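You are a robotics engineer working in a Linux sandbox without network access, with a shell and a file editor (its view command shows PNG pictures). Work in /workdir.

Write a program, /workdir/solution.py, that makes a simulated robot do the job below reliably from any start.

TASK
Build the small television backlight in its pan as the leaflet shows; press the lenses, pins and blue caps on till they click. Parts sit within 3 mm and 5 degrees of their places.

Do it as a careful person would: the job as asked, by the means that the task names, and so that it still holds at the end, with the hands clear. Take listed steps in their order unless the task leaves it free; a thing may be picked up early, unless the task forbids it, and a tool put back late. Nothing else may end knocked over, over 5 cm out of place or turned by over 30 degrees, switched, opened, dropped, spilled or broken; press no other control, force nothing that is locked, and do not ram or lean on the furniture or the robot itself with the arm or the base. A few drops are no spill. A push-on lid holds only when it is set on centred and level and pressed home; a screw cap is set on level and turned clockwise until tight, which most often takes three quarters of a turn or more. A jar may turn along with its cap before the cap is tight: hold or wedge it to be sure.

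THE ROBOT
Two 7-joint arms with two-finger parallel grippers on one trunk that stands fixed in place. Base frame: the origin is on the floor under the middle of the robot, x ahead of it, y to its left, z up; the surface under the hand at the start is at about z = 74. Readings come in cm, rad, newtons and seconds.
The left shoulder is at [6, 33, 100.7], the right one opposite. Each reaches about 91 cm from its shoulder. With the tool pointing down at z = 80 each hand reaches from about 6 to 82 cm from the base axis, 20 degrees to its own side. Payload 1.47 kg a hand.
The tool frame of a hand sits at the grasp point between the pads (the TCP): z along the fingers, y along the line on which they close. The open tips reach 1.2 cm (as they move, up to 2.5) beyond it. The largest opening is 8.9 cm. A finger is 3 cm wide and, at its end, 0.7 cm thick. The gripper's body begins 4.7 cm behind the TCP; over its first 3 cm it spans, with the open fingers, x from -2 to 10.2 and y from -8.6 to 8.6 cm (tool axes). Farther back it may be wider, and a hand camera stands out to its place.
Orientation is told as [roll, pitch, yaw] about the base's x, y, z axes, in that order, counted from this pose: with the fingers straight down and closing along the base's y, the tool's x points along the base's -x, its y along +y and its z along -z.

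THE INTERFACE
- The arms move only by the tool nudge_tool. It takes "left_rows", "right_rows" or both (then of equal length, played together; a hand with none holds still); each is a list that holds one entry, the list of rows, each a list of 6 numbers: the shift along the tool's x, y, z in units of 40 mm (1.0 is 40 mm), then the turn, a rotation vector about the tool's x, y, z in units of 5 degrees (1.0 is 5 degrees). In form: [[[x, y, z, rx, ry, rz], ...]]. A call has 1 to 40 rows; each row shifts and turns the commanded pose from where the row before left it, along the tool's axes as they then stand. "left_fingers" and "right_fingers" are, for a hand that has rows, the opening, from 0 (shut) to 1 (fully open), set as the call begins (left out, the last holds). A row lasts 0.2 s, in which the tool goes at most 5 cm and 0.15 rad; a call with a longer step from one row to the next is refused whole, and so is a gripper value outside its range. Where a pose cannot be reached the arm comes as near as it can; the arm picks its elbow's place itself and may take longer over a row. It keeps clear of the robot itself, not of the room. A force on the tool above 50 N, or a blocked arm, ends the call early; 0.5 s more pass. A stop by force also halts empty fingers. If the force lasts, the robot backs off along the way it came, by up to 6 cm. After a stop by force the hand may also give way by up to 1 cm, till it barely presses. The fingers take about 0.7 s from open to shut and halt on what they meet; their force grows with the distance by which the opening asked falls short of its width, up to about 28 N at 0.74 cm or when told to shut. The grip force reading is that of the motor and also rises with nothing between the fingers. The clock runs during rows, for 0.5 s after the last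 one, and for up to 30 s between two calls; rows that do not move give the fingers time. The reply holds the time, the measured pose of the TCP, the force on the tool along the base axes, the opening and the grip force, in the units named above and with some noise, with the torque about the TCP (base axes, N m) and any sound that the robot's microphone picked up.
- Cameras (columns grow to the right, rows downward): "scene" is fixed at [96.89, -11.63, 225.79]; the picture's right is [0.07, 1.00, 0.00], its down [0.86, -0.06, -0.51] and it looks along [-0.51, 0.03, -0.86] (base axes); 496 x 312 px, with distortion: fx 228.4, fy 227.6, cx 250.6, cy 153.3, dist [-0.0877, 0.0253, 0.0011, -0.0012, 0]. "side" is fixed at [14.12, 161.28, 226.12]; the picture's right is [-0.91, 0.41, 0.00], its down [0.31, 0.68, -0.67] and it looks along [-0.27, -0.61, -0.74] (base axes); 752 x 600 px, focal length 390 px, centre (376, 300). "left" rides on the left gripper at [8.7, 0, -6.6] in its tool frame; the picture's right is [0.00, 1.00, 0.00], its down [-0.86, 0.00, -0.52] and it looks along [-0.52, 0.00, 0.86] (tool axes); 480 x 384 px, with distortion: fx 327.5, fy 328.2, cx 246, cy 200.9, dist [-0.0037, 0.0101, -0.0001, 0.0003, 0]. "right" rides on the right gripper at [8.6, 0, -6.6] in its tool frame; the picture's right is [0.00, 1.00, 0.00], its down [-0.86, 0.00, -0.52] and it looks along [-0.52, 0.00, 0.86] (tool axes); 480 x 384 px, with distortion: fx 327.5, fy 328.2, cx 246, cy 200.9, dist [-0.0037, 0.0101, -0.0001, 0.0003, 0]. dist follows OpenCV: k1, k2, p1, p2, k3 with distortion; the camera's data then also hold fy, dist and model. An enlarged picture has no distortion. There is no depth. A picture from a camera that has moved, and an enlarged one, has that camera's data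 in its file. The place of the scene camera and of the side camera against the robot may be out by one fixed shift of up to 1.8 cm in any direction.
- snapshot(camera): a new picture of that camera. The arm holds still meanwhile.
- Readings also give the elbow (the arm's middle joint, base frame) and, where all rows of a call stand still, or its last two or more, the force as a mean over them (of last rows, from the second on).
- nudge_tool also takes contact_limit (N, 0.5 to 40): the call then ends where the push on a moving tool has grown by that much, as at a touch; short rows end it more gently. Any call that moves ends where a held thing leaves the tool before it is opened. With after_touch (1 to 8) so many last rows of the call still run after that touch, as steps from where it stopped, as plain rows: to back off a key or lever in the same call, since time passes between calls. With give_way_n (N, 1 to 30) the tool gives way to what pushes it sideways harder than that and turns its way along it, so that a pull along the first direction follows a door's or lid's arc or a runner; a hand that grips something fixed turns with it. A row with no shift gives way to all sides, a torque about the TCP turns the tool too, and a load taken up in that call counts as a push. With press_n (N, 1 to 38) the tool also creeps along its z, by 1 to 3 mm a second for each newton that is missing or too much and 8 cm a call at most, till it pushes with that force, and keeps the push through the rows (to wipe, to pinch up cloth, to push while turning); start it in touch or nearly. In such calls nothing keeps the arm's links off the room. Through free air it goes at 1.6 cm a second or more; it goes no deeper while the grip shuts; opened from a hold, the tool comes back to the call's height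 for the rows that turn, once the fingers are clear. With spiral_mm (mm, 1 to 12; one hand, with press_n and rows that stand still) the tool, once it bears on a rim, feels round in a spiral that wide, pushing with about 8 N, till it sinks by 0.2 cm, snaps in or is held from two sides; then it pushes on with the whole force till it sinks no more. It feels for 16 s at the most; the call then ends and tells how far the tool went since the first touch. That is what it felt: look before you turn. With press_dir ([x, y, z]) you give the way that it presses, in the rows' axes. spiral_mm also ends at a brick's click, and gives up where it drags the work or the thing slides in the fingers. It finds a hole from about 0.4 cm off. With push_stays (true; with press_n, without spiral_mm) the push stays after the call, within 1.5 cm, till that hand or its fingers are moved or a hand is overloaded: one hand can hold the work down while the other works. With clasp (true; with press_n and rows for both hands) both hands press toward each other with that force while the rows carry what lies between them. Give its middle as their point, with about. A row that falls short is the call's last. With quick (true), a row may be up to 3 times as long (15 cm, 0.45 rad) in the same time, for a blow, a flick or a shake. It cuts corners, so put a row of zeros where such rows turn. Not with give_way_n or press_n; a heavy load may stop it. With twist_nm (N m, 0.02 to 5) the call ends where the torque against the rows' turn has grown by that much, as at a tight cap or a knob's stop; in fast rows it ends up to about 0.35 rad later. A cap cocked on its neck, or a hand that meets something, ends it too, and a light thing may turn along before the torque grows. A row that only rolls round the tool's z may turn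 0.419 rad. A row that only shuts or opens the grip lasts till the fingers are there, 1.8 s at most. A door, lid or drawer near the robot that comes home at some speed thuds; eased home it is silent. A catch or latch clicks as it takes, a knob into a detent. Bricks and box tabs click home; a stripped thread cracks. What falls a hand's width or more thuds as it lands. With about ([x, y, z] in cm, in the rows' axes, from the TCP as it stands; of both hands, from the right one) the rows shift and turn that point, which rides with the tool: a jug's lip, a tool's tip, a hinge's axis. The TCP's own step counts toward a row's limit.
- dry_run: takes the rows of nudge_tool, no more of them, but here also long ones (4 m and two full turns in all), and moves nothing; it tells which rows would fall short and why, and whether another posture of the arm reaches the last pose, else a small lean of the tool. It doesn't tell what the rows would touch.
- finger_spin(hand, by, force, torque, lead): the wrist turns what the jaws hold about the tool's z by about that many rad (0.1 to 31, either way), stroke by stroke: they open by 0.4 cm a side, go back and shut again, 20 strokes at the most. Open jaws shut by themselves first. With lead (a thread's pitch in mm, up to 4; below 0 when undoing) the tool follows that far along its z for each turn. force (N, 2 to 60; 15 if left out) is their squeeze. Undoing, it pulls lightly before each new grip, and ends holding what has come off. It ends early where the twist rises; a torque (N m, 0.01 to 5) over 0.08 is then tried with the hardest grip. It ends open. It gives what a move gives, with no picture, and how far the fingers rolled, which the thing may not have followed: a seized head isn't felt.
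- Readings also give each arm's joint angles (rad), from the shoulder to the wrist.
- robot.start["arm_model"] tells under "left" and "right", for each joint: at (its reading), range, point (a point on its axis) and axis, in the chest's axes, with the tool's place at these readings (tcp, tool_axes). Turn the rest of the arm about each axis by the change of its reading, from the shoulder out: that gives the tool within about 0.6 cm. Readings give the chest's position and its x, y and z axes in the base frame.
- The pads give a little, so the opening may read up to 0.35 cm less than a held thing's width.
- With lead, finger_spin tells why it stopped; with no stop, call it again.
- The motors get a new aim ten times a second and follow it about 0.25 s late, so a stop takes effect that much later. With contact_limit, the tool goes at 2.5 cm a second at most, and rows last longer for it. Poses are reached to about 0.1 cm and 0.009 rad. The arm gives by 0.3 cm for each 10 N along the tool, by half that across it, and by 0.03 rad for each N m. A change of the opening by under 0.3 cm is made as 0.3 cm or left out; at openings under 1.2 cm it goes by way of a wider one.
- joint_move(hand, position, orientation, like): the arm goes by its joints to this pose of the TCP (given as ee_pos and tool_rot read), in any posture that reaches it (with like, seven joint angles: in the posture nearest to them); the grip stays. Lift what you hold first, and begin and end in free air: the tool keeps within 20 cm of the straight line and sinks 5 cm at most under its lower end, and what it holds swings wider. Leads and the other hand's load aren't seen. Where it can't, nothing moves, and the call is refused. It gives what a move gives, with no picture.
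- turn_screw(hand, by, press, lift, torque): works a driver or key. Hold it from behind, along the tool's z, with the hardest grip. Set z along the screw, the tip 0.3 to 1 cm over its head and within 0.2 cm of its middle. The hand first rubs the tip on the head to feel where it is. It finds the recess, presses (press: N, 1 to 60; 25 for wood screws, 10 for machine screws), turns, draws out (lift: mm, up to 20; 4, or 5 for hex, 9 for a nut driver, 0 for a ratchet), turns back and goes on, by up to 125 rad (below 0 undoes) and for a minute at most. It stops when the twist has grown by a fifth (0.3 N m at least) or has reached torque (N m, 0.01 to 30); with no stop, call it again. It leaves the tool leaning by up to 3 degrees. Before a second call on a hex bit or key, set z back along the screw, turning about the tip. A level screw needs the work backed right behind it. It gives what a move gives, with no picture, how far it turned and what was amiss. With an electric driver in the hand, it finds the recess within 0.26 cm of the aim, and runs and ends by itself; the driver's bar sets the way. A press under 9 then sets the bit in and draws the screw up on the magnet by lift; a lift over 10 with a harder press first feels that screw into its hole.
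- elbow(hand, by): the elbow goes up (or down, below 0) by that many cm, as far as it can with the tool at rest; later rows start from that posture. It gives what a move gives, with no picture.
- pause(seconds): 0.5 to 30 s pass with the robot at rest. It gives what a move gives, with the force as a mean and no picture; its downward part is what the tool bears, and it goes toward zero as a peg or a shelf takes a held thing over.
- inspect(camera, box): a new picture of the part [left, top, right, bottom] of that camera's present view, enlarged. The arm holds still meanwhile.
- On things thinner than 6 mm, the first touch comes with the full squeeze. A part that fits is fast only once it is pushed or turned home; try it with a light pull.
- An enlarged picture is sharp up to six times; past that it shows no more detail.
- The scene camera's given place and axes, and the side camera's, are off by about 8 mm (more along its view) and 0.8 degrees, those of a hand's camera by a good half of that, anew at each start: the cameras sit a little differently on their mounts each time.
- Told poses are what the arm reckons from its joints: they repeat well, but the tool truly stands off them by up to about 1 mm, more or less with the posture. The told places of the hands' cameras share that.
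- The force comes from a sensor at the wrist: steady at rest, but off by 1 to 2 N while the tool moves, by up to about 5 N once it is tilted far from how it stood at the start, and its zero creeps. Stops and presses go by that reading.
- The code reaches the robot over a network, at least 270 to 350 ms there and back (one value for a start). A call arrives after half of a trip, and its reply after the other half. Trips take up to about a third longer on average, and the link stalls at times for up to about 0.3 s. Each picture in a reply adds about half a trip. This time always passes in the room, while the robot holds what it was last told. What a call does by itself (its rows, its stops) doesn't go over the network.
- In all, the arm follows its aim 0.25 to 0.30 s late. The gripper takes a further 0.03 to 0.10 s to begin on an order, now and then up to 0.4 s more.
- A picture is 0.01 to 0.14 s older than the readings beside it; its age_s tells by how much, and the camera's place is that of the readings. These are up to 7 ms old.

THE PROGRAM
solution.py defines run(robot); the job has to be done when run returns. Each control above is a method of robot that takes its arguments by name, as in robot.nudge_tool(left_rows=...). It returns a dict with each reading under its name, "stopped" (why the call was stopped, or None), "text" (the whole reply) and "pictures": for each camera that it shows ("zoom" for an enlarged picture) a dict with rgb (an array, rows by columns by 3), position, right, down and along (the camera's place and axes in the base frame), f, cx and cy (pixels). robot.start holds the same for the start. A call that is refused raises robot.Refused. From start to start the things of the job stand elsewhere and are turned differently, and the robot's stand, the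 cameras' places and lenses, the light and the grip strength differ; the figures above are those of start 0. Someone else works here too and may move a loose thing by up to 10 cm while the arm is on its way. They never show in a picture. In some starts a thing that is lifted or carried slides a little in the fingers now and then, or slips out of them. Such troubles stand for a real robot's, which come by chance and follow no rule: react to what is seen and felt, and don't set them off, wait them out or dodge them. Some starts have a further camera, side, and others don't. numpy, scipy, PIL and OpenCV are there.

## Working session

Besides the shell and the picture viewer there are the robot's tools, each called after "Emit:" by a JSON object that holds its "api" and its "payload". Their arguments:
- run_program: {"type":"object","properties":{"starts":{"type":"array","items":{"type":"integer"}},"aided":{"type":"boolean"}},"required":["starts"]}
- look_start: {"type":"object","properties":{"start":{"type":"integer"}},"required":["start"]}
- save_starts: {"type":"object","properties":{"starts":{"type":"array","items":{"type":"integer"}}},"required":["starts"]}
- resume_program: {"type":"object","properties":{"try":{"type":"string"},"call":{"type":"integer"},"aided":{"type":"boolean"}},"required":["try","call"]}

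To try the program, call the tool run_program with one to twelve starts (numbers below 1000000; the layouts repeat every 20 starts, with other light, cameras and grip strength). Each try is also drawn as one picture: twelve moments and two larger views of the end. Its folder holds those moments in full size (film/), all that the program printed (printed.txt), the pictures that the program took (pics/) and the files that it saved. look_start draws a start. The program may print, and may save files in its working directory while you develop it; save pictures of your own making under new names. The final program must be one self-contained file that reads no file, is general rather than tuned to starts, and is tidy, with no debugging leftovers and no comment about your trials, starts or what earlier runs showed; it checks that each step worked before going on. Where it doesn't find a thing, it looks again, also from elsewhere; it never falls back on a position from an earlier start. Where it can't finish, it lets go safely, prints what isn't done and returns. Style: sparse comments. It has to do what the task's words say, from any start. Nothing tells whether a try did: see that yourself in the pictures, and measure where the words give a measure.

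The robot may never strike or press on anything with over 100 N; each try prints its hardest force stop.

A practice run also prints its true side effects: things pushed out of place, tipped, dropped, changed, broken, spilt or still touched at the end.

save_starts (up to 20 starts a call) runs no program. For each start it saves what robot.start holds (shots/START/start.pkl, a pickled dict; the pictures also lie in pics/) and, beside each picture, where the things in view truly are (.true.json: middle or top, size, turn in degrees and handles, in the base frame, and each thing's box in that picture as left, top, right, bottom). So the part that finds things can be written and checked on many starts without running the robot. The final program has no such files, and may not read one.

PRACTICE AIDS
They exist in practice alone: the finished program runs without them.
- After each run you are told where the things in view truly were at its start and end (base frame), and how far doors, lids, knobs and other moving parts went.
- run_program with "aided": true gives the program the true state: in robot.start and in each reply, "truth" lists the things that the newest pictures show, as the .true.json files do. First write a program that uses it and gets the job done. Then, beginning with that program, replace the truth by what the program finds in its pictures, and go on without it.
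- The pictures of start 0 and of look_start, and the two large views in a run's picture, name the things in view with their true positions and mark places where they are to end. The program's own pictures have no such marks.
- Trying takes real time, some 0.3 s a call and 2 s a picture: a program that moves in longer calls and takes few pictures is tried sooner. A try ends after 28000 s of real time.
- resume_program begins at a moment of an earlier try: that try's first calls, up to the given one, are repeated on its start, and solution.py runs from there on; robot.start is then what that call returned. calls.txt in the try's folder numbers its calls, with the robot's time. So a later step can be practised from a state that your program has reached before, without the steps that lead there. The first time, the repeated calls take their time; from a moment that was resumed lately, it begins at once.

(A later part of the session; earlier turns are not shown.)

```bash
cd /workdir && cat src/26_survey.py src/28_bench.py
```

```text
def plan_views(views, step, z, blur=0.0):
    """Each view laid flat at height z: its colours, where it has any, and where it looks the most steeply."""
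    points = grid(step, z)
    layers, slants = [], []
    for view in views:
        uv = view.project(points)
        valid = view.holds(uv, 1) & ((points - view.pose.p) @ view.pose.axis > 5)
        valid = cv2.erode(valid.astype(np.uint8), np.ones((5, 5), np.uint8)) > 0
        layers.append((view.sample(uv, blur), valid))
        slants.append(np.where(valid, np.linalg.norm((points - view.pose.p)[..., :2], axis=-1), 1e3))
    steepest = np.argmin(slants, axis=0)
    return [(image, valid, valid & (steepest == k)) for k, (image, valid) in enumerate(layers)]


def peaks(score, radius, count, floor):
    score = score.astype(np.float32)
    top = (score >= cv2.dilate(score, np.ones((2 * radius + 1,) * 2, np.uint8))) & (score > floor)
    return sorted(map(tuple, np.argwhere(top)), key=lambda k: -score[k])[:count]


def outlines(views, kind, table, count, hue=(0.5, 0.35, 0.15), step=0.2):
    """Places and turns at which the kind's outline shows best in this hue."""
    z = table + kind.level
    slope = np.zeros(grid(step, z).shape[:2] + (2,), np.float32)
    for image, _, mine in plan_views(views, step, z, 0.8):
        grey = image @ np.float32(hue)
        slope[mine] = np.stack([cv2.Sobel(grey, cv2.CV_32F, *d, scale=0.25) for d in ((0, 1), (1, 0))], -1)[mine]
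    slope /= np.sqrt(np.sum(slope ** 2, -1, keepdims=True) + 8.0 ** 2)
    ways = [np.maximum(slope @ np.float32([np.cos(a), np.sin(a)]), 0) ** 4 for a in np.arange(24) * np.pi / 12]
    ways += [np.maximum(ways[k], ways[(k + 12) % 24]) for k in range(24)]
    pad, (nx, ny) = int(16 / step), slope.shape[:2]
    ways = [np.pad(cv2.blur(cv2.dilate(w, np.ones((3, 3), np.uint8)), (3, 3)), pad) for w in ways]
    rows = kind.shape.edges(1e3 * UP)
    rows = rows[::max(1, len(rows) // 90)]
    best, turns = np.zeros((nx, ny), np.float32), np.zeros((nx, ny))
    for yaw in np.arange(0, kind.period, 3.0):
        cells = np.round(rows[:, :3] @ rot_z(yaw).T / step).astype(int) + pad
        bins = np.round((np.degrees(np.arctan2(rows[:, 4], rows[:, 3])) + yaw + np.where(rows[:, 6] < 0, -90, 90)) / 15)
        score = np.zeros((nx, ny), np.float32)
        for (i, j, _), k in zip(cells, bins.astype(int) % 24 + 24 * (rows[:, 6] == 0)):
            score += ways[k][i:i + nx, j:j + ny]
        turns[score > best] = yaw
        best = np.maximum(best, score)
    return [lying(*(AREA[0] + step * np.array(k)), table, turns[k]) for k in peaks(best / len(rows), 4, count, 0.2)]


def showing(views, kind, pose, count=4):
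    """The views that show the most of a thing, the nearest first."""
    corners = pose(np.vstack([kind.hull, kind.middle]))
    shares = [np.mean(v.holds(v.project(corners))) for v in views]
    order = sorted(range(len(views)), key=lambda k: norm(views[k].pose.p - pose.p) - 20 * shares[k])
    return [views[k] for k in order if shares[k] > 0.3][:count]


def find_large(views, kind, table, taken=()):
    """The best fit of a large kind, away from the places that others have taken."""
    found = []
    for guess in [g for g in outlines(views, kind, table, 16) if all(norm(flat(g.p - p)) > 6 for p in taken)][:6]:
        for base in (2.0, 0.0) if kind is DIFFUSER else (0.0,):
            near = showing(views, kind, guess.shifted(base * UP))
            if near:
                p = near[0].at_height(near[0].project(guess.p + kind.level * UP), table + kind.level - (kind is DIFFUSER) * (2 - base))
                found.append(fit(near, kind.shape, Pose(flat(p) + (table + base) * UP, guess.R),
                                 (0.5, 0.5, 0.1, 0.4, 0.4, 2.5), (0.9, 0.35, 0.15)))
    return sorted([pose for pose in found if pose.score > 0.5 and pose.seen > 0.4], key=lambda pose: -pose.score)[:1]


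YELLOW, BLUE, WHITE = vec(0.5, 0.5, -1.0), vec(-1.0, 0.0, 1.0), vec(0.55, 0.0, 0.45)


def spots(view, hue, radius, z, floor, spare=0, skip=None):
    """Pixels that stand out in this hue against a ring round them, of which so many twelfths may be alike."""
    scale = view.f[0] / norm(view.at_height(view.c, z) - view.pose.p)
    shrink = min(1.0, 10.0 / (radius * scale))
    image = cv2.resize(view.rgb, None, fx=shrink, fy=shrink, interpolation=cv2.INTER_AREA)
    r = radius * scale * shrink
    field = cv2.GaussianBlur(np.log(image.astype(np.float32) + 10) @ np.float32(hue), (0, 0), 0.12 * r)
    pad, (h, w) = int(r) + 1, field.shape
    if skip is not None and not skip.all():
        skip = cv2.resize(skip.astype(np.uint8), (w, h)) > 0
        field[skip] = np.median(field[~skip])
    wide = np.pad(field, pad, mode="edge")
    offsets = [np.round(pad + r * vec(np.cos(a), np.sin(a))).astype(int) for a in np.arange(12) * np.pi / 6]
    excess = field - np.sort([wide[i:i + h, j:j + w] for i, j in offsets], axis=0)[-1 - spare]
    score = cv2.GaussianBlur(np.maximum(excess, 0), (0, 0), 0.15 * r)
    found = [((vec(j, i) + 0.5) / shrink - 0.5, float(score[i, j])) for i, j in peaks(score, int(0.4 * r), 60, floor)]
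    return [(uv, strength) for uv, strength in found if view.holds(uv, 2)]


def clutter(view, radius):
    """How much edges, however faint, run all ways within this many pixels."""
    grey = cv2.GaussianBlur(np.log(view.rgb.astype(np.float32) + 30).mean(2), (0, 0), 0.7)
    x, y = [cv2.Sobel(grey, cv2.CV_32F, *d) for d in ((1, 0), (0, 1))]
    size = np.hypot(x, y)
    weight = (cv2.dilate(view.hidden, np.ones((3, 3), np.uint8)) == 0) / (size ** 2 + (3 * np.median(size) + 0.01) ** 2)
    xx, xy, yy = [cv2.GaussianBlur(a * weight, (0, 0), 0.55 * radius) for a in (x * x, x * y, y * y)]
    return ((xx + yy) / 2 - np.hypot((xx - yy) / 2, xy)).astype(np.float32)


def tint(views, points, hue):
    """The mean hue at each of the points, over the views that show it."""
    total, count = 0, 0
    for view in views:
        uv = view.project(points)
        total = total + np.log(view.sample(uv[None], 0.5)[0] + 10) @ hue * view.holds(uv)
        count = count + view.holds(uv)
    return np.where(count > 0, total / np.maximum(count, 1), np.nan)


def lit(views, pose):
    """How many of a strip's two LEDs stand out in yellow."""
    yellow = tint(views, pose([(u + d, 0, 0.25) for u in (-2.7, 2.7) for d in (0, -0.7, 0.7)]), YELLOW).reshape(2, 3)
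    return int(np.sum(yellow[:, 0] - np.fmax(yellow[:, 1], yellow[:, 2]) > 0.2))


def shows_back(views, pose):
    """Whether a plain cream band lies here, unlike the ground on either side of it."""
    rows = [pose([(u, v, 0.16) for u in np.arange(-4, 4.1, 0.2)]) for v in (0, -0.6, 0.6, -1.35, 1.35)]
    bands = [tint(views, points, YELLOW) for points in rows]
    own, seen = np.fmax(bands[1], bands[2]), np.isfinite(bands[0] + bands[1] + bands[2])
    if seen.sum() < 23 or np.sum(bands[0] - own > 0.2) > 1 or not -0.1 < np.median(own[seen]) < 0.3:
        return False
    steps = [np.nanmedian(np.r_[bands[0] - side, 0]) for side in bands[3:]]
    return np.nanmedian(tint(views, rows[0], WHITE)) > 4.9 and all(step > 0.05 or step < -0.15 for step in steps)


def led_pairs(views, table):
    guesses = []
    for view in views:
        leds = [(view.at_height(uv, table + 1.0), s) for uv, s in spots(view, YELLOW, 0.55, table + 1.0, 0.15, 1)]
        for k, (a, first) in enumerate(leds):
            for b, second in leds[:k]:
                if 4.2 < norm(b - a) < 6.2:
                    guess = Pose((a + b) / 2, rot_z(heading(b - a)))
                    guess.score, guess.view = min(first, second), view
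                    guesses.append(guess)
    return distinct(guesses, 0.6, 8)


def find_strips(views, table):
    guesses = led_pairs(views, table)
    for guess in outlines(views, STRIP, table, 12):
        guess = guess.shifted(STRIP.level * UP)
        guesses += [guess] if showing(views, STRIP, guess) else []
    found = []
    for guess in guesses:
        near = showing(views, STRIP, guess, 3) or [guess.view]
        source, fits = getattr(guess, "view", near[0]), []
        for z in (0.0, 0.7, 1.5):
            p = source.at_height(source.project(guess.p), table + z + 0.2) - 0.2 * UP
            pose = fit(near, STRIP.shape, Pose(p, guess.R), (0.3, 0.3, 0.4, 10, 10, 3), (0.7, 0.35, 0.2, 0.12))
            pose.lit = lit(near, pose)
            if pose.lit and pose.p[2] > table - 0.4 and pose.score > 0.7 - 0.2 * pose.lit:
                pose.score += 0.3 * (pose.lit - 2)
                fits.append(pose)
        found += fits
    sure = distinct([pose for pose in found if pose.lit == 2], 1.0, 15)
    return distinct(sure + [p for p in found if all(norm(flat(p.p - q.p)) > 2.2 for q in sure)], 1.0, 15)


def find_overturned_strips(views, table):
    found = []
    for guess in outlines(views, STRIP, table, 10, 4 * YELLOW) + outlines(views, STRIP, table, 10):
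        near = showing(views, STRIP, guess, 3)
        for z in (0.1, 0.8, 1.7) if near else ():
            p = near[0].at_height(near[0].project(guess.p + STRIP.level * UP), table + z + 0.2) - 0.2 * UP
            pose = fit(near, STRIP_BACK, Pose(p, guess.R), (0.4, 0.4, 0.4, 10, 10, 3), (0.8, 0.35, 0.2, 0.12))
            if pose.score > 0.58 and pose.p[2] > table - 0.4 and shows_back(near, pose):
                found.append(overturned(pose))
    return distinct(found, 2.5)


def overturned(pose, over=OVERTURN):
    other = pose @ over
    other.score = pose.score
    return other


def find_covered_strips(views, table, heights):
    """Strips of which only a part shows between other things."""
    open_views = [copy.copy(view) for view in views]
    for view in open_views:
        view.hidden = view.hidden | heights.shade(view, table)
    found = []
    for guess in outlines(views, STRIP, table, 60):
        near = showing(open_views, STRIP, guess, 3)
        if near and np.mean(heights.at(guess(STRIP.solid)) > table + 0.05) < 0.75:
            pose = fit(near, STRIP.shape, guess, (0.5, 0.5, 0.05, 1, 1, 3), (0.9, 0.35, 0.15))
            middle, sides = [pose([(u, v, 0.16) for u in np.arange(-5, 5, 0.3) for v in (-half, half)]) for half in (0.55, 1.3)]
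            steps = tint(near, middle, WHITE) - tint(near, sides, WHITE)
            cream = (steps > 0.25) & (tint(near, middle, YELLOW) > -0.1)
            if pose.score > 0.55 and cream.sum() > max(12, 0.8 * np.isfinite(steps).sum()):
                found.append(pose)
    return distinct(found, 2.0)


def distinct(poses, apart, turned=180):
    kept = []
    for pose in sorted(poses, key=lambda p: -p.score):
        if all(norm(flat(pose.p - q.p)) > apart or abs(wrap(pose.yaw - q.yaw, 180)) > turned for q in kept):
            kept.append(pose)
    return kept


def bare_bench(views, table):
    """Where some view shows the bench's own colour, which has less red than anything that stands on it."""
    bare = np.zeros(grid(2 * CELL, table).shape[:2], bool)
    for image, valid, _ in plan_views(views, 2 * CELL, table, 1.0):
        red = np.log((image[..., 0] + 10) / (image[..., 1] + 10))
        if valid.any():
            bare |= valid & (red < np.percentile(red[valid], 15) + 0.11) & (image[..., 1] > 35)
    return cv2.resize(bare.astype(np.uint8), None, fx=2, fy=2, interpolation=cv2.INTER_NEAREST)


def stances(kind):
    """Turns from which to start the fit of a round part."""
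    leans = {PIN: (0, 40, 75, 106, 180), LENS: (0, 25, 55, 90, 125, 155, 180), CAP: (0, 90, 180)}[kind]
    return [rot_z(az) @ rot_y(lean) for lean in leans for az in (range(0, 360, 30) if lean % 180 else (0,))]


def resting(kind, rot, point, z):
    """The pose with the part's middle over the point and its lowest spot at height z."""
    r, h = exposed(kind, rot).shape.r, exposed(kind, rot).shape.z
    low = np.min(h * rot[2, 2] - r * np.sqrt(max(0.0, 1 - rot[2, 2] ** 2)))
    return Pose(vec(*(point - rot @ kind.middle)[:2], z - low), rot)


def silhouette(view, kind, pose):
    mask = np.zeros(view.rgb.shape[:2], np.uint8)
    rings = [view.project(pose(ring(0, 0, z, r)[:, :3])) for r, z in zip(kind.shape.r, kind.shape.z)]
    for a, b in zip(rings, rings[1:]):
        cv2.fillConvexPoly(mask, cv2.convexHull(np.round(np.clip(8 * np.vstack([a, b]), -3e4, 3e4)).astype(np.int32)), 1, shift=3)
    return mask


def overlap(views, kind, pose):
    """How well the part's silhouette matches a patch of its own colour; white in the shade shows by its want of blue."""
    shares = []
    for view in views:
        inside = silhouette(view, exposed(kind, pose.R), pose)
        reach = int(0.4 * view.f[0] / norm(pose.p - view.pose.p)) + 1
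        about = cv2.dilate(inside, np.ones((2 * reach + 1,) * 2, np.uint8)) > view.hidden
        inside = inside[about] > 0
        if inside.sum() > 20 and (~inside).sum() > 20:
            values = np.log(view.rgb[about] + 10.0) @ np.transpose([BLUE] if kind is CAP else [WHITE, -BLUE])
            own, other = np.percentile(values[inside], 60, axis=0), np.median(values[~inside], axis=0)
            patch = (values > other + np.maximum(0.4 * (own - other), 0.08)) & (kind is not CAP or own[0] > 0.35)
            shares.append(np.max(patch[inside].sum(0) / (inside.sum() + patch[~inside].sum(0))))
    return float(np.mean(shares)) if shares else 0.0


def likeness(views, kind, pose):
    """How sure a fit of a round part is; a clear lens on a white ground shows by its edges alone."""
    patch = overlap(views, kind, pose)
    if kind is not LENS:
        return float(np.sqrt(pose.score * patch))
    edges = 0.2 + 0.85 * pose.all_round
    return edges if pale(views, pose(kind.middle)) else float(np.sqrt(edges * min(edges, patch)))


def unlikely(heights, middle):
    """By how much less a round part is believed in here: astride an edge, on a ledge or inside a fitted one."""
    astride = np.ptp(heights.at(middle + disc(0.4, 0.0))) > 0.7
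    perched = np.mean(heights.at(middle + disc(1.0, 0.0)) < middle[2] - 2.2) > 0.1
    inside = any(t.kind.round and t.seat is not None and norm(t.middle - middle) < 1.0 for t in heights.things)
    return 0.08 * (astride or perched) + 0.5 * inside


def pale(views, point):
    """Whether the spot is about as bright as the brightest round it, as a hole or the bench is not."""
    inside, outside = [tint(views, point + ring(0, 0, 0, r)[:, :3], WHITE) for r in (0.6, 1.25)]
    return np.nanmedian(np.r_[inside, -9]) > np.nanpercentile(np.r_[outside, -9], 70) - 0.3


def fit_round(views, kind, point, base, known=None):
    """The best pose of a round part that the first view shows at this point, resting at about this height."""
    uv, fits = views[0].project(point), []
    for rot in stances(kind):
        shown = exposed(kind, rot)
        pose = resting(kind, rot, point, base)
        pose = resting(kind, rot, views[0].at_height(uv, pose(shown.middle)[2]), base)
        lean = 0.5 if abs(rot[2, 2]) > 0.99 else 8.0
        fits.append(fit(views[:2], shown.shape, pose, (0.2, 0.2, 0.1, lean, lean, 10), (0.45, 0.2), 120))
    fits = sorted(fits[1:-1], key=lambda f: -f.score * f.seen ** 0.5)[:5] + [fits[0], fits[-1]] + ([] if known is None else [known])
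    fits = [fit(views, exposed(kind, f.R).shape, f, (0.1, 0.1, 0.1, 3, 3, 5), (0.2, 0.1), 120) for f in fits]
    for pose in fits:
        pose.score = likeness(views, kind, pose)
    return max(fits, key=lambda f: f.score)


def sighted(view, uv, heights, table):
    """The middles that a round part may have if it shows at this pixel and rests on what is known to stand there."""
    ray = view.at_height(np.tile(uv, (40, 1)), table + 0.6 + np.linspace(3.9, 0, 40)[:, None])
    borne = np.r_[False, ray[:-1, 2] - 0.6 <= heights.at(ray[:-1]), True]
    return ray[borne[1:] & ~borne[:-1]]


def round_guesses(views, kind, heights, table, shaded):
    """Spots that have a round kind's size and hue, the clearest first; shaded leaves out what is known."""
    guesses = []
    hue, radius = (BLUE, 1.15) if kind is CAP else (WHITE, 1.5)
    for view in views:
        skip = (view.hidden > 0) | (shaded and heights.shade(view, table))
        for uv, strength in spots(view, hue, radius, table + 0.6, 0.14, 3, skip):
            places = [view.at_height(uv, table + 0.6)] if shaded else sighted(view, uv, heights, table)
            guess = Pose(places[-1])
            guess.score, guess.view, guess.places = strength, view, places
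            guesses.append(guess)
    return distinct(guesses, 0.8)


def faint_spots(views, heights, table):
    """Where edges on a white part belong to nothing that is known; only a close look can tell what lies there."""
    points = grid(0.2, 0.0)
    points[..., 2] = heights.at(points) + 0.5
    white = Heights(np.full_like(heights.z, table), [t for t in heights.things if t.kind in (PAN, REFLECTOR, DIFFUSER)])
    total = count = 0
    for view in views:
        uv = view.project(points)
        field = clutter(heights.without_edges(view), 0.9 * view.f[0] / (view.pose.p[2] - table))
        seen = view.holds(uv, 6) & (unit(points - view.pose.p) @ view.pose.axis > 0.6)
        total = total + seen * cv2.remap(field, np.clip(uv, 0, 2000).astype(np.float32), None, cv2.INTER_LINEAR)
        count = count + seen
    score = total / (count + 0.5) * (white.at(points) > table)
    guesses = []
    for k in peaks(score, 5, 12, 0.04):
        guess = Pose(points[k] - 0.5 * UP)
        guess.score = 0.42 + 1.2 * min(float(score[k]), 0.16)
        guesses += [guess] if pale(views, points[k]) else []
    return guesses


def find_on_stands(views, board):
    """The lenses that sit on their stands on the peg board."""
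    found = []
    for u, v in STANDS + [(2.0, -2.5), (2.0, 2.5)]:
        guess = Pose(board((u, v, 1.4)))
        near = showing(views, LENS, guess, 3)
        pose = fit(near, LENS.shape, guess, (0.2, 0.2, 0.05, 0, 0, 0), (0.35, 0.15)) if near else None
        if pose and overlap(near, LENS, pose) > 0.5:
            found.append(pose)
    return found
COUNTS = {PAN: 1, BOARD: 1, REST: 1, DIFFUSER: 1, FRAME: 1, REFLECTOR: 1, STRIP: 3, LENS: 6, PIN: 2, CAP: 4}


def distance(pose, point):
    return 0.0 if point is None else norm(flat(pose.p - point))


class Bench:
    """What is known of the work top and of the things on it."""

    def __init__(self, table):
        self.table = table
        self.things, self.doubtful = [], []
        self.bare, self.covered = np.zeros((2,) + grid(CELL, 0).shape[:2], np.uint8)
        self.level = np.full(self.bare.shape, table, np.float32)
        self.ground = self.level

    def all(self, kind):
        return [t for t in self.things if t.kind is kind]

    def loose(self, kind):
        return [t for t in self.all(kind) if t.seat is None]

    def missing(self, kind):
        return COUNTS[kind] - len(self.all(kind))

    @property
    def pan(self):
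        return self.all(PAN)[0]

    def move_pan(self, pose):
        self.pan.pose = pose
        for thing in self.things:
            if thing.seat is not None:
                thing.pose = pose @ thing.seat

    def heights(self, *without):
        return Heights(self.ground, [t for t in self.things if t not in without])

    @property
    def known(self):
        return self.bare | swell(self.covered, 1.2)

    @property
    def top(self):
        """Where there is bench to bear a thing."""
        return self.bare | (1 - swell(1 - swell(self.bare | self.covered, 1.0), 1.0)) & self.known

    def chart(self, views):
        """Takes whatever is neither bare bench nor a known thing, and lies behind the front edge, as an obstacle."""
        self.bare |= bare_bench(views, self.table)
        self.covered |= Heights(self.level, self.things).z > self.table
        known = self.known
        strange = (1 - known) & np.maximum.accumulate(known, axis=0)
        strange = swell(1 - swell(1 - strange, 1.3), 1.3)
        depth = cv2.distanceTransform(strange, cv2.DIST_L2, 3) * CELL
        self.ground = self.level + strange * np.minimum(1.5 + 2.5 * depth, 12.0)

    def add(self, kind, poses):
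        for pose in sorted(poses, key=lambda p: -p.score):
            thing = Thing(kind, pose)
            others = [t.middle for t in self.things if t.kind is kind or t.kind.round and kind.round]
            if kind is STRIP:
                others += [t.pose((u, 0, 0)) for t in self.all(kind) if t.seat is not None
                           and abs(wrap(t.pose.yaw - pose.yaw, 180)) < 10 for u in np.arange(-6.0, 6.1)]
            if self.missing(kind) > 0 and all(norm(flat(thing.middle - p)) > 0.9 for p in others):
                self.things.append(thing)
                if kind is DIFFUSER and pose.p[2] > self.table + 1 and not self.all(BLOCK):
                    self.things.append(Thing(BLOCK, pose))

    def pinning(self, thing):
        """The loose frame, if it lies on the strip or against it."""
        frames = self.loose(FRAME) if thing.kind is STRIP else []
        return next((t for t in frames if Heights(self.level, [t]).gap(thing.pose(STRIP.solid)) < -0.4), None)

    def forget(self, thing):
        """Gives up a thing that isn't at its place; what shows there counts for less from now on."""
        self.things.remove(thing)
        if not thing.measured:
            self.doubtful.append((thing.kind, thing.middle))

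    def failures(self, kind, point, within=1.5):
        return sum(k is kind and norm(flat(point - p)) < within for k, p in self.doubtful)

    def find(self, views, kind, thorough=False, about=None, floor=0.5):
        """Adds the things of a kind that the views show; thorough also looks on and under other things."""
        if self.missing(kind) <= 0:
            return
        if kind.round:
            if kind is LENS and self.all(BOARD):
                self.add(kind, find_on_stands(views, self.all(BOARD)[0].pose))
            found = self.find_round(views, kind, True, about) if self.missing(kind) > 0 else []
            if thorough and sum(pose.score > 0.68 for pose in found) < self.missing(kind):
                found += self.find_round(views, kind, False, about)
            self.add(kind, [pose for pose in found if pose.score + 0.005 * distance(pose, about) > floor])
        elif kind is STRIP:
            for search in (find_strips, find_overturned_strips, functools.partial(find_covered_strips, heights=self.heights())):
                if self.missing(kind) > 0:
                    self.add(kind, [pose for pose in search(views, self.table) if self.failures(kind, pose.p, 4.0) < 2])
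        else:
            taken = [t.pose.p for t in self.things if COUNTS.get(t.kind) == 1 and not (thorough and t.kind is PAN)]
            self.add(kind, find_large(views, kind, self.table, [] if thorough else taken))

    def find_round(self, views, kind, shaded, about):
        heights = Heights(self.level, self.things)
        placed = [t.middle for t in self.things if t.kind.round and (t.kind is kind or t.kind is not LENS or t.seat is None)]
        known, strange = self.known, self.ground > self.level

        def likely(guess):
            round_it = cells(guess(ring(0, 0, 0, 1.6)[:, :3]))
            return known[round_it].mean() > 0.4 and strange[round_it].mean() < 0.2 and all(norm(flat(guess.p - p)) > 0.9 for p in placed)

        guesses = filter(likely, round_guesses(views, kind, heights, self.table, shaded))
        found = list(filter(likely, faint_spots(views, heights, self.table))) if kind is not CAP and not shaded else []
        cleared = functools.lru_cache(None)(lambda view: heights.without_edges(view) if kind is LENS else view)
        for guess in sorted(guesses, key=lambda g: -g.score / (8 + distance(g, about)))[:10 if shaded else 20]:
            near = [guess.view] + [v for v in showing(views, kind, guess, 3) if v is not guess.view][:2]
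            fits = [fit_round([cleared(view) for view in near], kind, p, p[2] - 0.6) for p in guess.places]
            for pose in fits:
                pose.score -= unlikely(heights, pose(kind.middle))
            found.append(max(fits, key=lambda pose: pose.score))
        for pose in found:
            pose.score -= 0.1 * self.failures(kind, pose(kind.middle)) + 0.005 * distance(pose, about)
        return found
```

```bash
cd /workdir && cat src/34_grasps.py
```

```text
class Grasp:
    """A way to hold a thing: the tool's pose in the thing's axes, the opening on it and the opening before.

    The fingers may stop short by give; those of a thin grasp bear on the ground as they close."""

    def __init__(self, cost, pose, width, spare=0.7, give=0.0, use="fit", thin=False):
        self.cost, self.pose, self.width, self.wide = cost, pose, width, width + spare
        self.give, self.use, self.thin = give, use, thin


def pinch(rot, grip, avoid, edge=0, margin=0.1):
    """The pose of the fingertips whose pads best cover grip and keep off avoid; edge moves them to one side."""
    middle = grip.mean(0)
    grip, avoid = (grip - middle) @ rot, (avoid - middle) @ rot
    x = np.arange(-3.0, 3.0, 0.04)[:, None]
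    tip = np.where(np.abs(avoid[:, 0] - x) < 1.5 + margin, avoid[:, 2] - margin, 9.0).min(1)
    tip = np.minimum(tip, grip[:, 2].max() + 0.7)
    depth = np.minimum(1.5 - np.abs(grip[:, 0] - x), tip[:, None] - grip[:, 2])
    cover = np.clip(depth, -0.05, 0.4).mean(1)
    k = np.argmax(cover - (0.5 if edge else 0.002) * np.abs(x[:, 0] - edge))
    return Pose(middle + rot @ vec(x[k, 0], 0, tip[k]), rot), cover[k]


def behind_tips(pose, width):
    return pose.shifted(-tip_at(width) * pose.axis)


def by_corner(point, rot, tilt, width):
    """The tool pose that has the lowest corner of the fingertips at the point."""
    return Pose(point - rot @ vec(-1.5 * np.sign(tilt), 0, tip_at(width)), rot)


def strip_grasps():
    """Askew, the fingers only hold a strip that has air under it. One that lies on its face is turned end over end."""
    slants = [(skew, 0) for skew in (0, -13, 13, -26, 26)] + [(0, roll) for roll in (-9, 9, -18, 18, -28, 28)]
    for end, tilt, (skew, roll), u in itertools.product((0, 180), (29, 22, 15, 37, 45, 54, -15, -28), slants, np.arange(-4.2, 4.9, 1.0)):
        depth = 0.55 if skew else 0.2 + 0.9 * np.tan(np.radians(abs(roll)))
        pose = lying(0, 0, 0, end) @ Pose(rot=rot_x(roll)) @ by_corner(vec(u, 0, -depth), aim(skew, tilt), tilt, 1.8)
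        cost = abs(tilt - 29) / 14 + abs(skew) / 6 + abs(roll) / 20 + ((u + 2.2) / 2.0) ** 2 * (1 if u < -2 else 0.5)
        extra = 1.8 / np.cos(np.radians(skew)) - 1.8 + 1.5 * np.sin(np.radians(abs(skew)))
        for spare in (0.9, 0.45):
            how = dict(width=1.8, spare=extra + spare, give=0.1 if skew else 0.33, thin=not skew)
            yield Grasp(cost + 0.6 / spare, pose, use="shift" if roll else "fit", **how)
            if tilt < -20 and 3 < u < 4 and not skew and abs(roll) < 10:
                yield Grasp(abs(roll) / 5 + 0.6 / spare, OVERTURN @ pose, use="turn", **how)
            yield Grasp(cost + 0.6 / spare, OVERTURN @ pose, use="shift", **how)


def frame_grasps():
    """The best ones have a corner hole right under the camera."""
    places = [(u, -6.6, 0) for u in (0, -2.5, 2.5, -4.5, 4.5, -7, 7)] + [(10.6, v, 90) for v in (0, -2.5, 2.5)]
    for half, (u, v, way), end, tilt, roll in itertools.product((0, 180), places, (0, 180), (0, 12, 25, 38), (0, -12, 12)):
        pose = by_corner(vec(u, v, 0.2), aim(way + end, tilt, roll), tilt, 1.6)
        pose = pose.shifted(-1.3 * np.sign(tilt) * flat(pose.R[:, 0]))
        ahead = (6.6 if way else 10.6) - (v if way else u) * (-1 if end else 1)
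        cost = tilt / 25 + abs(roll) / 3 + way / 30 + min(abs(ahead - 6.1) / 1.5, 3)
        yield Grasp(cost, lying(0, 0, 0, half) @ pose, 1.6, 1.2, 0.1)


def diffuser_grasps():
    tab = np.array([(u, 0, 0.1) for u in np.arange(11.7, 13.3, 0.2)])
    avoid = np.array([(11.5, 0, z) for z in np.arange(-2, 0.3, 0.1)] + [(u, 0, -1.2) for u in np.arange(8, 18, 0.1)])
    for half, end, tilt, roll in itertools.product((0, 180), (0, 180), (0, 15, 30, 42), (0, -10, 10, -20, 20)):
        pose = pinch(aim(end, tilt, roll), tab, avoid)[0]
        yield Grasp(tilt / 25 + abs(roll) / 3 + end / 360, lying(0, 0, 0, half) @ behind_tips(pose, 2.4), 2.4, 1.2)
    for half, end, tilt, skew in itertools.product((0, 180), (0, 180), (30, 45), (-30, -15, 15, 30)):
        pose = by_corner(vec(12.6, 0, -0.5), aim(end + skew, tilt), tilt, 2.4)
        yield Grasp(abs(skew) / 5, lying(0, 0, 0, half) @ pose, 2.4, 1.6, use="shift")
    for half in (0, 180):
        yield Grasp(8, lying(0, 0, 0, half) @ by_corner(vec(11.6, 0, -0.2), aim(0, 8), 8, 2.4), 2.4, 1.2, 0.33, thin=True)


def reflector_grasps():
    places = [(u, -5.85, 0) for u in (0, -2, 2, -4, 4, -6, 6)] + [(9.85, v, 90) for v in (0, -2, 2)]
    for half, (u, v, way), end, tilt in itertools.product((0, 180), places, (0, 180), (0, 15, 30, 42)):
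        wall = Pose((u, v, 1.78), rot_z(way) @ rot_x(26))
        pose = wall @ by_corner(vec(0, 0, -0.7 - tilt / 60), aim(end, tilt), tilt, 0.5)
        yield Grasp(tilt / 12 + (np.hypot(u, v) - 5.85) / 3, lying(0, 0, 0, half) @ pose, 0.1, 1.3)


# For each round kind: the stretches (from, to, radius) by which it can be gripped, the best first, and the
# height that the pads must stay above when it goes in.
WAISTS = {LENS: ([(0.05, 0.58, 0.88)], 0.02), CAP: ([(0.15, 1.05, 0.65)], 0.15),
          PIN: ([(0.4, 1.05, 0.42), (0.02, 0.11, 0.7), (-0.35, -0.1, 0.2)], 0.13)}
# The leans at which it rests, each with the leans from which it settles there.
RESTS = {LENS: [(0, 0, 45), (90, 80, 97), (180, 140, 180)], CAP: [(0, 0, 33), (90, 60, 122), (180, 147, 180)],
         PIN: [(38.5, 32, 46), (106, 62, 150), (180, 151, 180)]}
# The tilt at which the tool sets down a part that it turns.
STROKES = {LENS: 75, CAP: 66, PIN: 66, STRIP: 84}


def ground_line(kind, rot, down):
    """Points along the plane on which the turned part would stand if this way were down."""
    reach = np.max(kind.solid[::7] @ rot.T @ down)
    return reach * down + np.outer(np.arange(-5, 5, 0.05), np.cross(EY, down))


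@functools.lru_cache(None)
def round_pinch(kind, lean, tilt, skew, waist, use, edge):
    """For a part that leans toward the camera's side: a tool pose in its axes, the opening, the cover and the give."""
    low, high, radius = WAISTS[kind][0][waist]
    if abs(skew) == 90:
        low = high = radius = kind.middle[2]
    rot, tool = rot_z(skew) @ rot_y(lean), aim(0, tilt)
    avoid = [ground_line(kind, rot, -UP)]
    if kind is PIN:
        points = kind.solid[np.hypot(kind.solid[:, 0], kind.solid[:, 1]) > radius + 0.1] @ rot.T
        avoid.append(points[np.abs(points[:, 1]) > radius - 0.05])
    if use == "fit":
        avoid.append(rot @ (WAISTS[kind][1] * UP) + np.outer(np.arange(-5, 5, 0.05), rot[:, 0]))
    elif use == "turn":
        avoid.append(ground_line(kind, rot, rot_y(STROKES[kind] - tilt) @ -UP))
    grip = np.outer(np.linspace(low, high, 7), rot[:, 2])
    pose, cover = pinch(tool, grip, np.vstack(avoid), edge)
    risen = pose.inv()(grip - np.arange(0.0, 0.65, 0.05)[:, None, None] * UP)
    held = np.any((np.abs(risen[..., 0]) < 1.42) & (risen[..., 2] < -0.08), axis=1)
    give = min(0.05 * np.argmin(np.r_[held[1:], False]), 0.25 if kind is PIN else 0.6)
    return Pose(rot=rot.T) @ behind_tips(pose, 2 * radius), 2 * radius, cover, give


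def round_use(kind, lean, tilt):
    """What a square grip is good for, and its cost; the part leans toward the camera's side."""
    if -8 <= tilt + lean <= 50:
        best = 15 if kind is LENS else 25
        return "fit", abs(tilt - best) / 40 + abs(tilt + lean - best) / 25
    if any(lean - (STROKES[kind] - tilt) <= high and rest < lean - 25 for rest, _, high in RESTS[kind]):
        return "turn", abs(tilt) / 25
    return "shift", abs(tilt - 25) / 25


def round_grasps(kind, lean):
    """The grasps of a part at the origin that leans toward x."""
    level = lean % 180 == 0
    turns = [(az, 1) for az in range(0, 360, 10)] if level else [(0, 1), (0, -1)]
    skews = (0,) if level else (0, -15, 15, -30, 30) + (-90, 90) * (kind is not PIN and 70 < lean < 110)
    for (az, side), tilt, skew, waist in itertools.product(turns, (25, 15, 32, 39, 46, 54, 7, 0, -8, -18, -30), skews,
                                                           range(len(WAISTS[kind][0]))):
        stance = Pose(rot=rot_z(az) @ rot_y(lean) @ rot_z(90 - 90 * side))
        use, cost = round_use(kind, side * lean, tilt)
        if use == "fit" and (waist or skew) or use == "turn" and (abs(skew) > 20 or waist and lean < 150):
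            use, cost = "shift", abs(tilt - 25) / 25
        slant = abs(wrap(skew, 90))
        for edge in (0, -1.1, 1.1):
            tool, width, cover, give = round_pinch(kind, side * lean, tilt, skew, waist, use, edge)
            ways = [(1.0, 0), (0.5, 0)] + [(1.0, -14), (1.0, 14)] * (use == "shift" and not edge)
            for spare, roll in ways if cover > 0.06 else ():
                rolled = tool @ Pose((0, 0, 2.5), rot_x(roll)) @ Pose((0, 0, -2.5))
                yield Grasp(cost + 6 * (0.4 - cover) + slant / 8 + abs(roll) / 5 + waist + 0.7 / spare + abs(edge),
                            stance @ rolled, width, spare + slant / 25, give, use)


@functools.lru_cache(40)
def all_grasps(kind, lean):
    """The grasps of a kind, and their poses stacked."""
    fixed = {STRIP: strip_grasps, FRAME: frame_grasps, DIFFUSER: diffuser_grasps, REFLECTOR: reflector_grasps}
    grasps = list(round_grasps(kind, lean) if kind.round else fixed[kind]())
    return grasps, *stack([g.pose for g in grasps])


def footing(thing, pan):
    """The axes in which the thing's grasps are told, and the lean of a round one."""
    if not thing.kind.round:
        return thing.pose, 0
    lean = round(angle(thing.pose.axis, UP))
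    if min(lean, 180 - lean) < 12:
        return lying(*thing.pose.p, pan.yaw), 180 * (lean > 90)
    return lying(*thing.pose.p, heading(thing.pose.axis)), lean


def stack(poses):
    return np.array([p.p for p in poses]), np.array([p.R for p in poses])


# For each kind: its seats in the pan, how far above its seat it first meets anything, how far above it may
# be let go, and how far the fingers open to let go.
SEATS = {STRIP: ([lying(u, 0, BED, 90) for u in BEDS], 0.6, 0.15, 0.8),
         LENS: ([lying(u, v, BED + 0.16) for u, v in LEDS], 0.2, 0.1, 0.8),
         REFLECTOR: ([lying(0, 0, BED + 0.16)], 1.9, 1.8, 0.9),
         PIN: ([lying(u, v, SOCKET + 0.01) for u, v in SOCKETS], 0.55, 0.1, 0.8),
         DIFFUSER: ([lying(0, 0, RIM)], POST_TOP - RIM, 0.1, 0.8),
         FRAME: ([lying(0, 0, RIM + 0.2)], POST_TOP - RIM - 0.2, 0.2, 0.8),
         CAP: ([lying(u, v, RIM + 1.1) for u, v in POSTS], POST_TOP - RIM - 1.1, 0.1, 0.8)}


def plan_seat(arm, heights, pan, kind, hold, width, seats):
    """The easiest (cost, seat, turn about it) for a part that sits at hold in the tool's axes, or None."""
    turns = range(0, 360, 12) if kind.round else (0, 180)
    options = [(seat, yaw) for seat in seats for yaw in turns]
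    back = hold.inv()
    p, rot = stack([pan @ seat @ lying(0, 0, 0, yaw) for seat, yaw in options])
    p, rot = p + rot @ back.p, rot @ back.R
    costs = arm.strain(p, rot) + np.where((rot[:, 2, 2] < -0.55) & (rot[:, 2, 0] > -0.5), 0, np.inf)
    if kind is LENS:
        costs += 1.5 * (np.abs(rot[:, :, 1] @ pan.R[:, 0]) > 0.88)
    for k in np.argsort(costs)[:40]:
        if np.isfinite(costs[k]):
            gap = arm.clearance(heights, Pose(p[k], rot[k]), width, width + SEATS[kind][3])
            if gap > -SEATS[kind][2] - 0.07 * (kind is STRIP):
                return costs[k] - 2 * min(gap, 0), *options[k]
    return None


def lookout(arm, heights, target):
    """The tool pose over the load's seat from which the camera sees past the load."""
    kind = arm.load.kind
    tool = target.shifted((SEATS[kind][1] + 2.2) * UP) @ arm.hold.inv()
    ahead, aside = unit(flat(tool.R[:, 0])), unit(flat(tool.R[:, 1]))
    if kind is STRIP:
        crossed = [lying(*target.p, spin) @ Pose(-target.p) @ tool for spin in (-40, 40, -25, 25)]
        swings = vec(*[abs(wrap(attitude(pose.R)[0] - attitude(arm.goal.R)[0])) for pose in crossed])
        tool = crossed[np.argmin(arm.strain(*stack(crossed)) + swings / 60 + vec(0, 0, 1, 1))]
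        return tool.shifted(np.clip(0.8 - arm.clearance(heights, tool, arm.width, arm.width), 0, 3) * UP)
    if kind is FRAME:
        return tool.shifted(2.0 * aside * np.sign(aside @ (arm.shoulder - tool.p)))
    return tool.shifted((8.0 if kind is DIFFUSER and arm.hold.p[0] > 3 else -2.0) * ahead)


def open_views(arm, heights, thing, poses):
    """Those of the tool poses from which a round part is in plain sight, made up to two views by other ones."""
    middle = thing.middle
    points = middle + ring(0, 0, 0.2, 0.6)[:, :3]
    eye = lambda pose: pose(arm.eye.p)
    sight = lambda pose: heights.in_sight(points, eye(pose))
    poses = [pose for pose in poses if sight(pose) > 0.7]
    spare = [arm.facing(middle, arm.bearing(middle) + az, tilt, 17) for az in (0, -35, 35, -70, 70) for tilt in (31, 18, 44, 5, 55)]
    while len(poses) + len(thing.views) < 2:
        eyes = [eye(pose) for pose in poses] + [view.pose.p for view in thing.views]
        novelty = lambda pose: min([25.0] + [angle(eye(pose) - middle, other - middle) for other in eyes])
        costs = arm.strain(*stack(spare)) + [-10 * sight(p) - novelty(p) / 6 + angle(eye(p) - middle, UP) / 40 for p in spare]
        poses.insert(0, spare[np.argmin(costs)])
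    return poses


def ways_out(heights, thing):
    """How much of a strip is under other things (all, if one lies on it) and the shifts that free it, the shortest first."""
    under = thing.pose(slab(5.1, 0.9, 0.0)[::11])
    over = heights.at(under) - under[:, 2]
    covered = over > 0.65
    if np.mean(covered & (over < 1.35)) > 0.004:
        return 1.0, []
    own, ways = Heights(np.zeros_like(heights.z), [thing]) if covered.any() else None, []
    for way in range(0, 360, 15) if covered.any() else ():
        shifts = np.outer(np.arange(0.3, 7.0, 0.3), rot_z(thing.pose.yaw + way) @ EX)
        trail = under + shifts[:, None]
        rise = heights.at(trail) - under[:, 2]
        blocked = np.maximum.accumulate(np.mean((rise > 0.3) & (own.close[cells(trail)] == 0), axis=1) > 0.004)
        free = np.flatnonzero(~blocked[2:] & np.all(rise[:-2] < 0.65, axis=1))
        ways += list(shifts[free[:1] + 2])
    return covered.mean(), sorted(ways, key=norm)


def plan_pick(arms, heights, thing, pan, seats, present=None):
    """The easiest (cost, arm, grasp) for the thing, or None; present is an (arm, tool pose) to keep near to.

    Without seats the thing is only to be moved."""
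    kind, (axes, lean) = thing.kind, footing(thing, pan)
    covered, ways = ways_out(heights, thing) if kind is STRIP else (0.0, [])
    if covered > (0.45 if ways else 0.03):
        return None
    grasps, p, rot = all_grasps(kind, lean)
    p, rot = axes(p), axes.R @ rot
    patience = 0.6 ** len(thing.missed)
    detour = {"fit": 0.0, "turn": 8.0 * patience, "shift": 16.0 * patience} if seats else {"fit": 0.0, "turn": 0.0, "shift": 2.0}
    own = np.array([g.cost + detour[g.use] + 8 * g.thin * abs(r[2, 1]) for g, r in zip(grasps, rot)])
    own[(rot[:, 2, 2] > -0.55) | (rot[:, 2, 0] < -0.6)] = np.inf
    unlike = lambda tool: np.linalg.norm(p - tool.p, axis=1) + 3 * np.linalg.norm(rot - tool.R, axis=(1, 2))
    for tool in thing.missed:
        own += 5 * np.exp(-unlike(tool) / 2.5)
    best, onward = None, {}
    for arm in arms:
        costs = own + arm.strain(p, rot)
        if present:
            costs += 0.3 * np.minimum(unlike(present[1]), 4) if arm is present[0] else 1.5
        for k in np.argsort(costs)[:4000]:
            if costs[k] >= (best[0] if best else np.inf):
                break
            grasp, tool = copy.copy(grasps[k]), Pose(p[k], rot[k])
            gap = arm.clearance(heights, tool, grasp.width, grasp.wide)
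            if gap < -grasp.give:
                continue
            grasp.pose = thing.pose.inv() @ tool
            cost = costs[k] - 6 * min(gap, 0) - 40 * min(gap + 0.22, 0)
            if grasp.use == "fit" and seats:
                key = (arm.side, *np.round(rot[k, 2], 2)) if kind.round else (arm.side, *np.round(grasp.pose.p, 2))
                if key not in onward:
                    onward[key] = plan_seat(arm, heights, pan, kind, grasp.pose.inv(), grasp.width, seats)
                cost += onward[key][0] if onward[key] else detour["shift"]
            if not best or cost < best[0]:
                best = cost, arm, grasp
    return best


def fallen(kind, pose):
    """How a part that is let go at this pose comes to lie: a strip that stands on its end topples."""
    if kind is not STRIP or abs(pose.R[2, 0]) < 0.7:
        return pose
    up = pose.R[:, 0] * np.sign(pose.R[2, 0])
    return lying(*(pose.p - 5.1 * up + 5.1 * unit(flat(up))), heading(up))


def rest_stances(arm):
    """The (cost, tilt, roll) with which the tool can set its load down."""
    kind, hold = arm.load.kind, arm.hold
    face_down = not kind.round and (arm.origin @ hold).axis[2] < 0
    _, tilt, roll = attitude(arm.origin.R if kind.round else rot_x(180 * face_down) @ hold.R.T)
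    if arm.grasp.use != "turn":
        return [(0.0, tilt, roll)]
    if kind is STRIP:
        return [(0.0, STROKES[kind], 0), (20.0, tilt, roll)]
    lean = lambda t: angle(aim(0, t) @ hold.axis, UP)
    return [(0.1 * abs(lean(t) - rest) + 0.15 * max(t - 70, 0), t, 0) for t in range(30, 77, 2) for rest, low, high in RESTS[kind]
            if low <= lean(t) <= high and rest < lean(tilt) - 25] + [(20.0, tilt, roll)]


def plan_rest(arm, helper, bench, spared):
    """The tool pose at which to set the load down, well away from the spared things and handy for the helper."""
    kind, hold, heights = arm.load.kind, arm.hold, bench.heights(arm.load)
    small = kind.round or kind is STRIP
    taken = (heights.z > bench.table + 0.01) | swell((Heights(bench.level, spared).z > bench.table).astype(np.uint8), 2.5 if small else 0.5)
    top = bench.top if small else swell(bench.top, 2.0)
    room = cv2.distanceTransform(top & (1 - taken), cv2.DIST_L2, 5) * CELL
    spots = grid(1.5, 0.0).reshape(-1, 3)
    spots = spots[(room[cells(spots)] > 2.0) & (np.linalg.norm(spots - flat(helper.shoulder), axis=1) < 76)]
    away = np.degrees(np.arctan2(*(spots - helper.shoulder)[:, 1::-1].T))
    far = np.linalg.norm(spots - flat(helper.shoulder), axis=1)
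    handy = 0.3 * np.maximum(np.abs(far - 56) - 7, 0) + 0.02 * np.linalg.norm(spots - flat(arm.goal.p), axis=1)
    p, rot, costs = [], [], []
    for (cost, tilt, roll), az in itertools.product(rest_stances(arm), range(0, 360, 15)):
        r = aim(az, tilt, roll)
        held = Pose(rot=r) @ hold
        part = fallen(kind, held)
        middle = flat(part(kind.middle))
        least = room[cells(spots[:, None] + part(kind.solid[::len(kind.solid) // (40 if kind.round else 300) + 1]) - middle)].min(1)
        own = cost + handy + np.where(least > 0.4, 0.8 * np.maximum(3.5 - least, 0) ** 2, np.inf)
        if kind.round and 20 < angle(part.axis, UP) < 160:
            own += 0.06 * np.maximum(np.abs(wrap(heading(part.axis) - away)) - 80, 0)
        elif kind is STRIP and part.axis[2] < 0:
            own += 0.1 * np.maximum(45 - np.abs(wrap(part.yaw - away, 180)), 0)
        p.append(spots - middle + (bench.table - held(kind.outside)[:, 2].min()) * UP)
        rot.append(np.broadcast_to(r, (len(spots), 3, 3)))
        costs.append(own)
    p, rot, costs = np.vstack(p), np.vstack(rot), np.concatenate(costs)
    costs += arm.strain(p, rot)
    for k in np.argsort(costs)[:3000]:
        if np.isfinite(costs[k]) and arm.clearance(heights, Pose(p[k], rot[k]), arm.width, arm.width + 1.2) > (-0.35 if kind.round else -0.9):
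            return Pose(p[k], rot[k])
    return arm.origin


def sweep(middle, shift, spin):
    """The steps of a shift along the bench with a spin about the middle."""
    count = max(2, int(norm(shift) / 0.4 + abs(spin) / 4))
    return [lying(*(middle + t * shift), t * spin) @ Pose(-middle) for t in np.arange(1, count + 1) / count]


def strip_touches(arms, thing, spin):
    """The (arm, tool pose, opening) with which the fingertips may bear on a strip."""
    pose, width = thing.pose, 7.6 if spin else 0.0
    points = [pose((u, 0, 0.16 * (pose.axis[2] > 0))) for u in ((0,) if spin else (0, -1.2, 1.2, -4, 4))]
    turns = (-90, 90) if spin else (0, -20, 20, -40, 40, -60, 60, -80, 80, -100, 100)
    for point, tilt, turned, arm in itertools.product(points, (20, 12, 32, -12, 39, 46, 5, 55, 64), turns, arms):
        yield arm, by_corner(point, aim(turned + (pose.yaw if spin else arm.bearing(pose.p)), tilt), tilt, width), width


def wedges(arms, heights, thing):
    """The (arm, tool pose, opening) with which the slanted ends of the shut fingers hook a round part, the surest first."""
    points, found = thing.pose(thing.kind.underside), []
    slants = itertools.product((0, 10, 20, 32, 45, 58, -10, -20, -30), (0, -10, 10, -20, 20, -32, 32))
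    for (tilt, roll), turned, arm in itertools.product(list(slants)[1:], range(-120, 121, 15), arms):
        rot = aim(arm.bearing(thing.middle) + turned, tilt, roll)
        touch, slope = points[np.argmin(points @ rot[:, 2])], angle(rot[:, 2], -UP)
        for depth in (0.45, 0.22, 0.1):
            tool = Pose(touch - rot @ vec(np.sign(tilt) * (depth - 1.5), np.sign(roll) * (0.76 - depth), tip_at(0)), rot)
            strain = arm.strain(*stack([tool]))[0]
            if strain > 2.5:
                break
            if arm.clearance(heights, tool, 0.0, 0.0) > 0.05:
                found.append((strain + 0.5 / depth + 30 / min(slope, 30), arm, tool))
                break
    return [(arm, tool, 0.0) for _, arm, tool in sorted(found, key=lambda f: f[0])]


def plan_slide(touches, heights, steps):
    """The first of the touches with which the hand can follow the steps, or None."""
    for arm, tool, width in touches:
        way = [tool] + [step @ tool for step in steps[::-3]]
        if arm.strain(*stack(way)).max() < 2.5 and all(arm.clearance(heights, p, width, width) > 0.05 for p in way):
            return arm, tool, width
    return None


def hindrance(arms, heights, thing):
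    """How far out and how hemmed in a thing lies."""
    middle = thing.middle
    about = thing.pose(slab(6.0, 3.0, 0.0)[::37]) if thing.kind is STRIP else middle + disc(2.6, 0.0)[::13]
    far = min(norm(flat(middle - arm.shoulder)) for arm in arms)
    return 0.8 * max(far - 64, 0) + 25 * np.mean(np.clip(heights.at(about) - middle[2], 0, 1))


def plan_drag(arms, bench, thing, seats):
    """The drag (cost, steps, arm, tool pose, opening) to where the thing is the easiest to take, or None."""
    kind, pose, heights, top = thing.kind, thing.pose, bench.heights(thing), bench.top
    if kind is STRIP:
        under = pose(slab(4.9, 0.7, 0.0 if pose.axis[2] > 0 else 0.3)[::23])
        moves = [(d, 0) for d in (2.5, 4, 7, 11, 16)] + [(d, spin) for d in (2, 4, 7) for spin in (-25, 25, -40, 40, -60, 60)]
    else:
        under, moves = pose(kind.middle + 0.8 * (kind.underside - kind.middle)), [(0.7, 0), (1.3, 0), (2.4, 0), (4, 0), (7, 0)]
    efforts = sorted((0.4 * distance + 4 / distance + abs(spin) / 12, distance, spin) for distance, spin in moves)
    best, yaw = None, pose.yaw if kind is STRIP else bench.pan.pose.yaw
    hooks = wedges(arms, heights, thing) if kind.round else None
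    for (effort, distance, spin), way in itertools.product(efforts, range(0, 360, 30 if kind is STRIP else 15)):
        if best and effort + 2 > best[0] or distance * abs(np.sin(np.radians(way))) > 7.1:
            continue
        ahead = rot_z(yaw + way) @ EX
        steps = sweep(thing.middle, ahead * distance, spin)
        touches = [h for h in hooks if angle(flat(h[1].axis), ahead) < 24] if kind.round else strip_touches(arms, thing, spin)
        trail = np.array([step(under) for step in steps])
        ground = heights.at(trail)
        ceiling = np.minimum(np.minimum.accumulate(ground), under[:, 2] + 0.1) + 0.12
        base, there = ground[-1].max(), steps[-1] @ pose
        if touches and np.all(ground[1:] < ceiling[1:]) and top[cells(trail)].all() and np.mean(ground[-1] > base - 0.15) > 0.8:
            level = lying(*there.p[:2], base, there.yaw) @ (Pose() if there.axis[2] > 0 else Pose(0.14 * UP) @ OVERTURN)
            there = Thing(kind, resting(kind, there.R, there(kind.middle), base) if kind.round else level)
            plan = plan_pick(arms, heights, there, bench.pan.pose, seats)
            cost = effort + (plan[0] if plan else 40 + hindrance(arms, heights, there))
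            cost += sum(10 * np.exp(-norm(flat(there.middle - p)) / 2) for p in thing.stops)
            slide = (not best or cost < best[0]) and plan_slide(touches, heights, steps)
            best = (cost, steps, *slide) if slide else best
    return best
```

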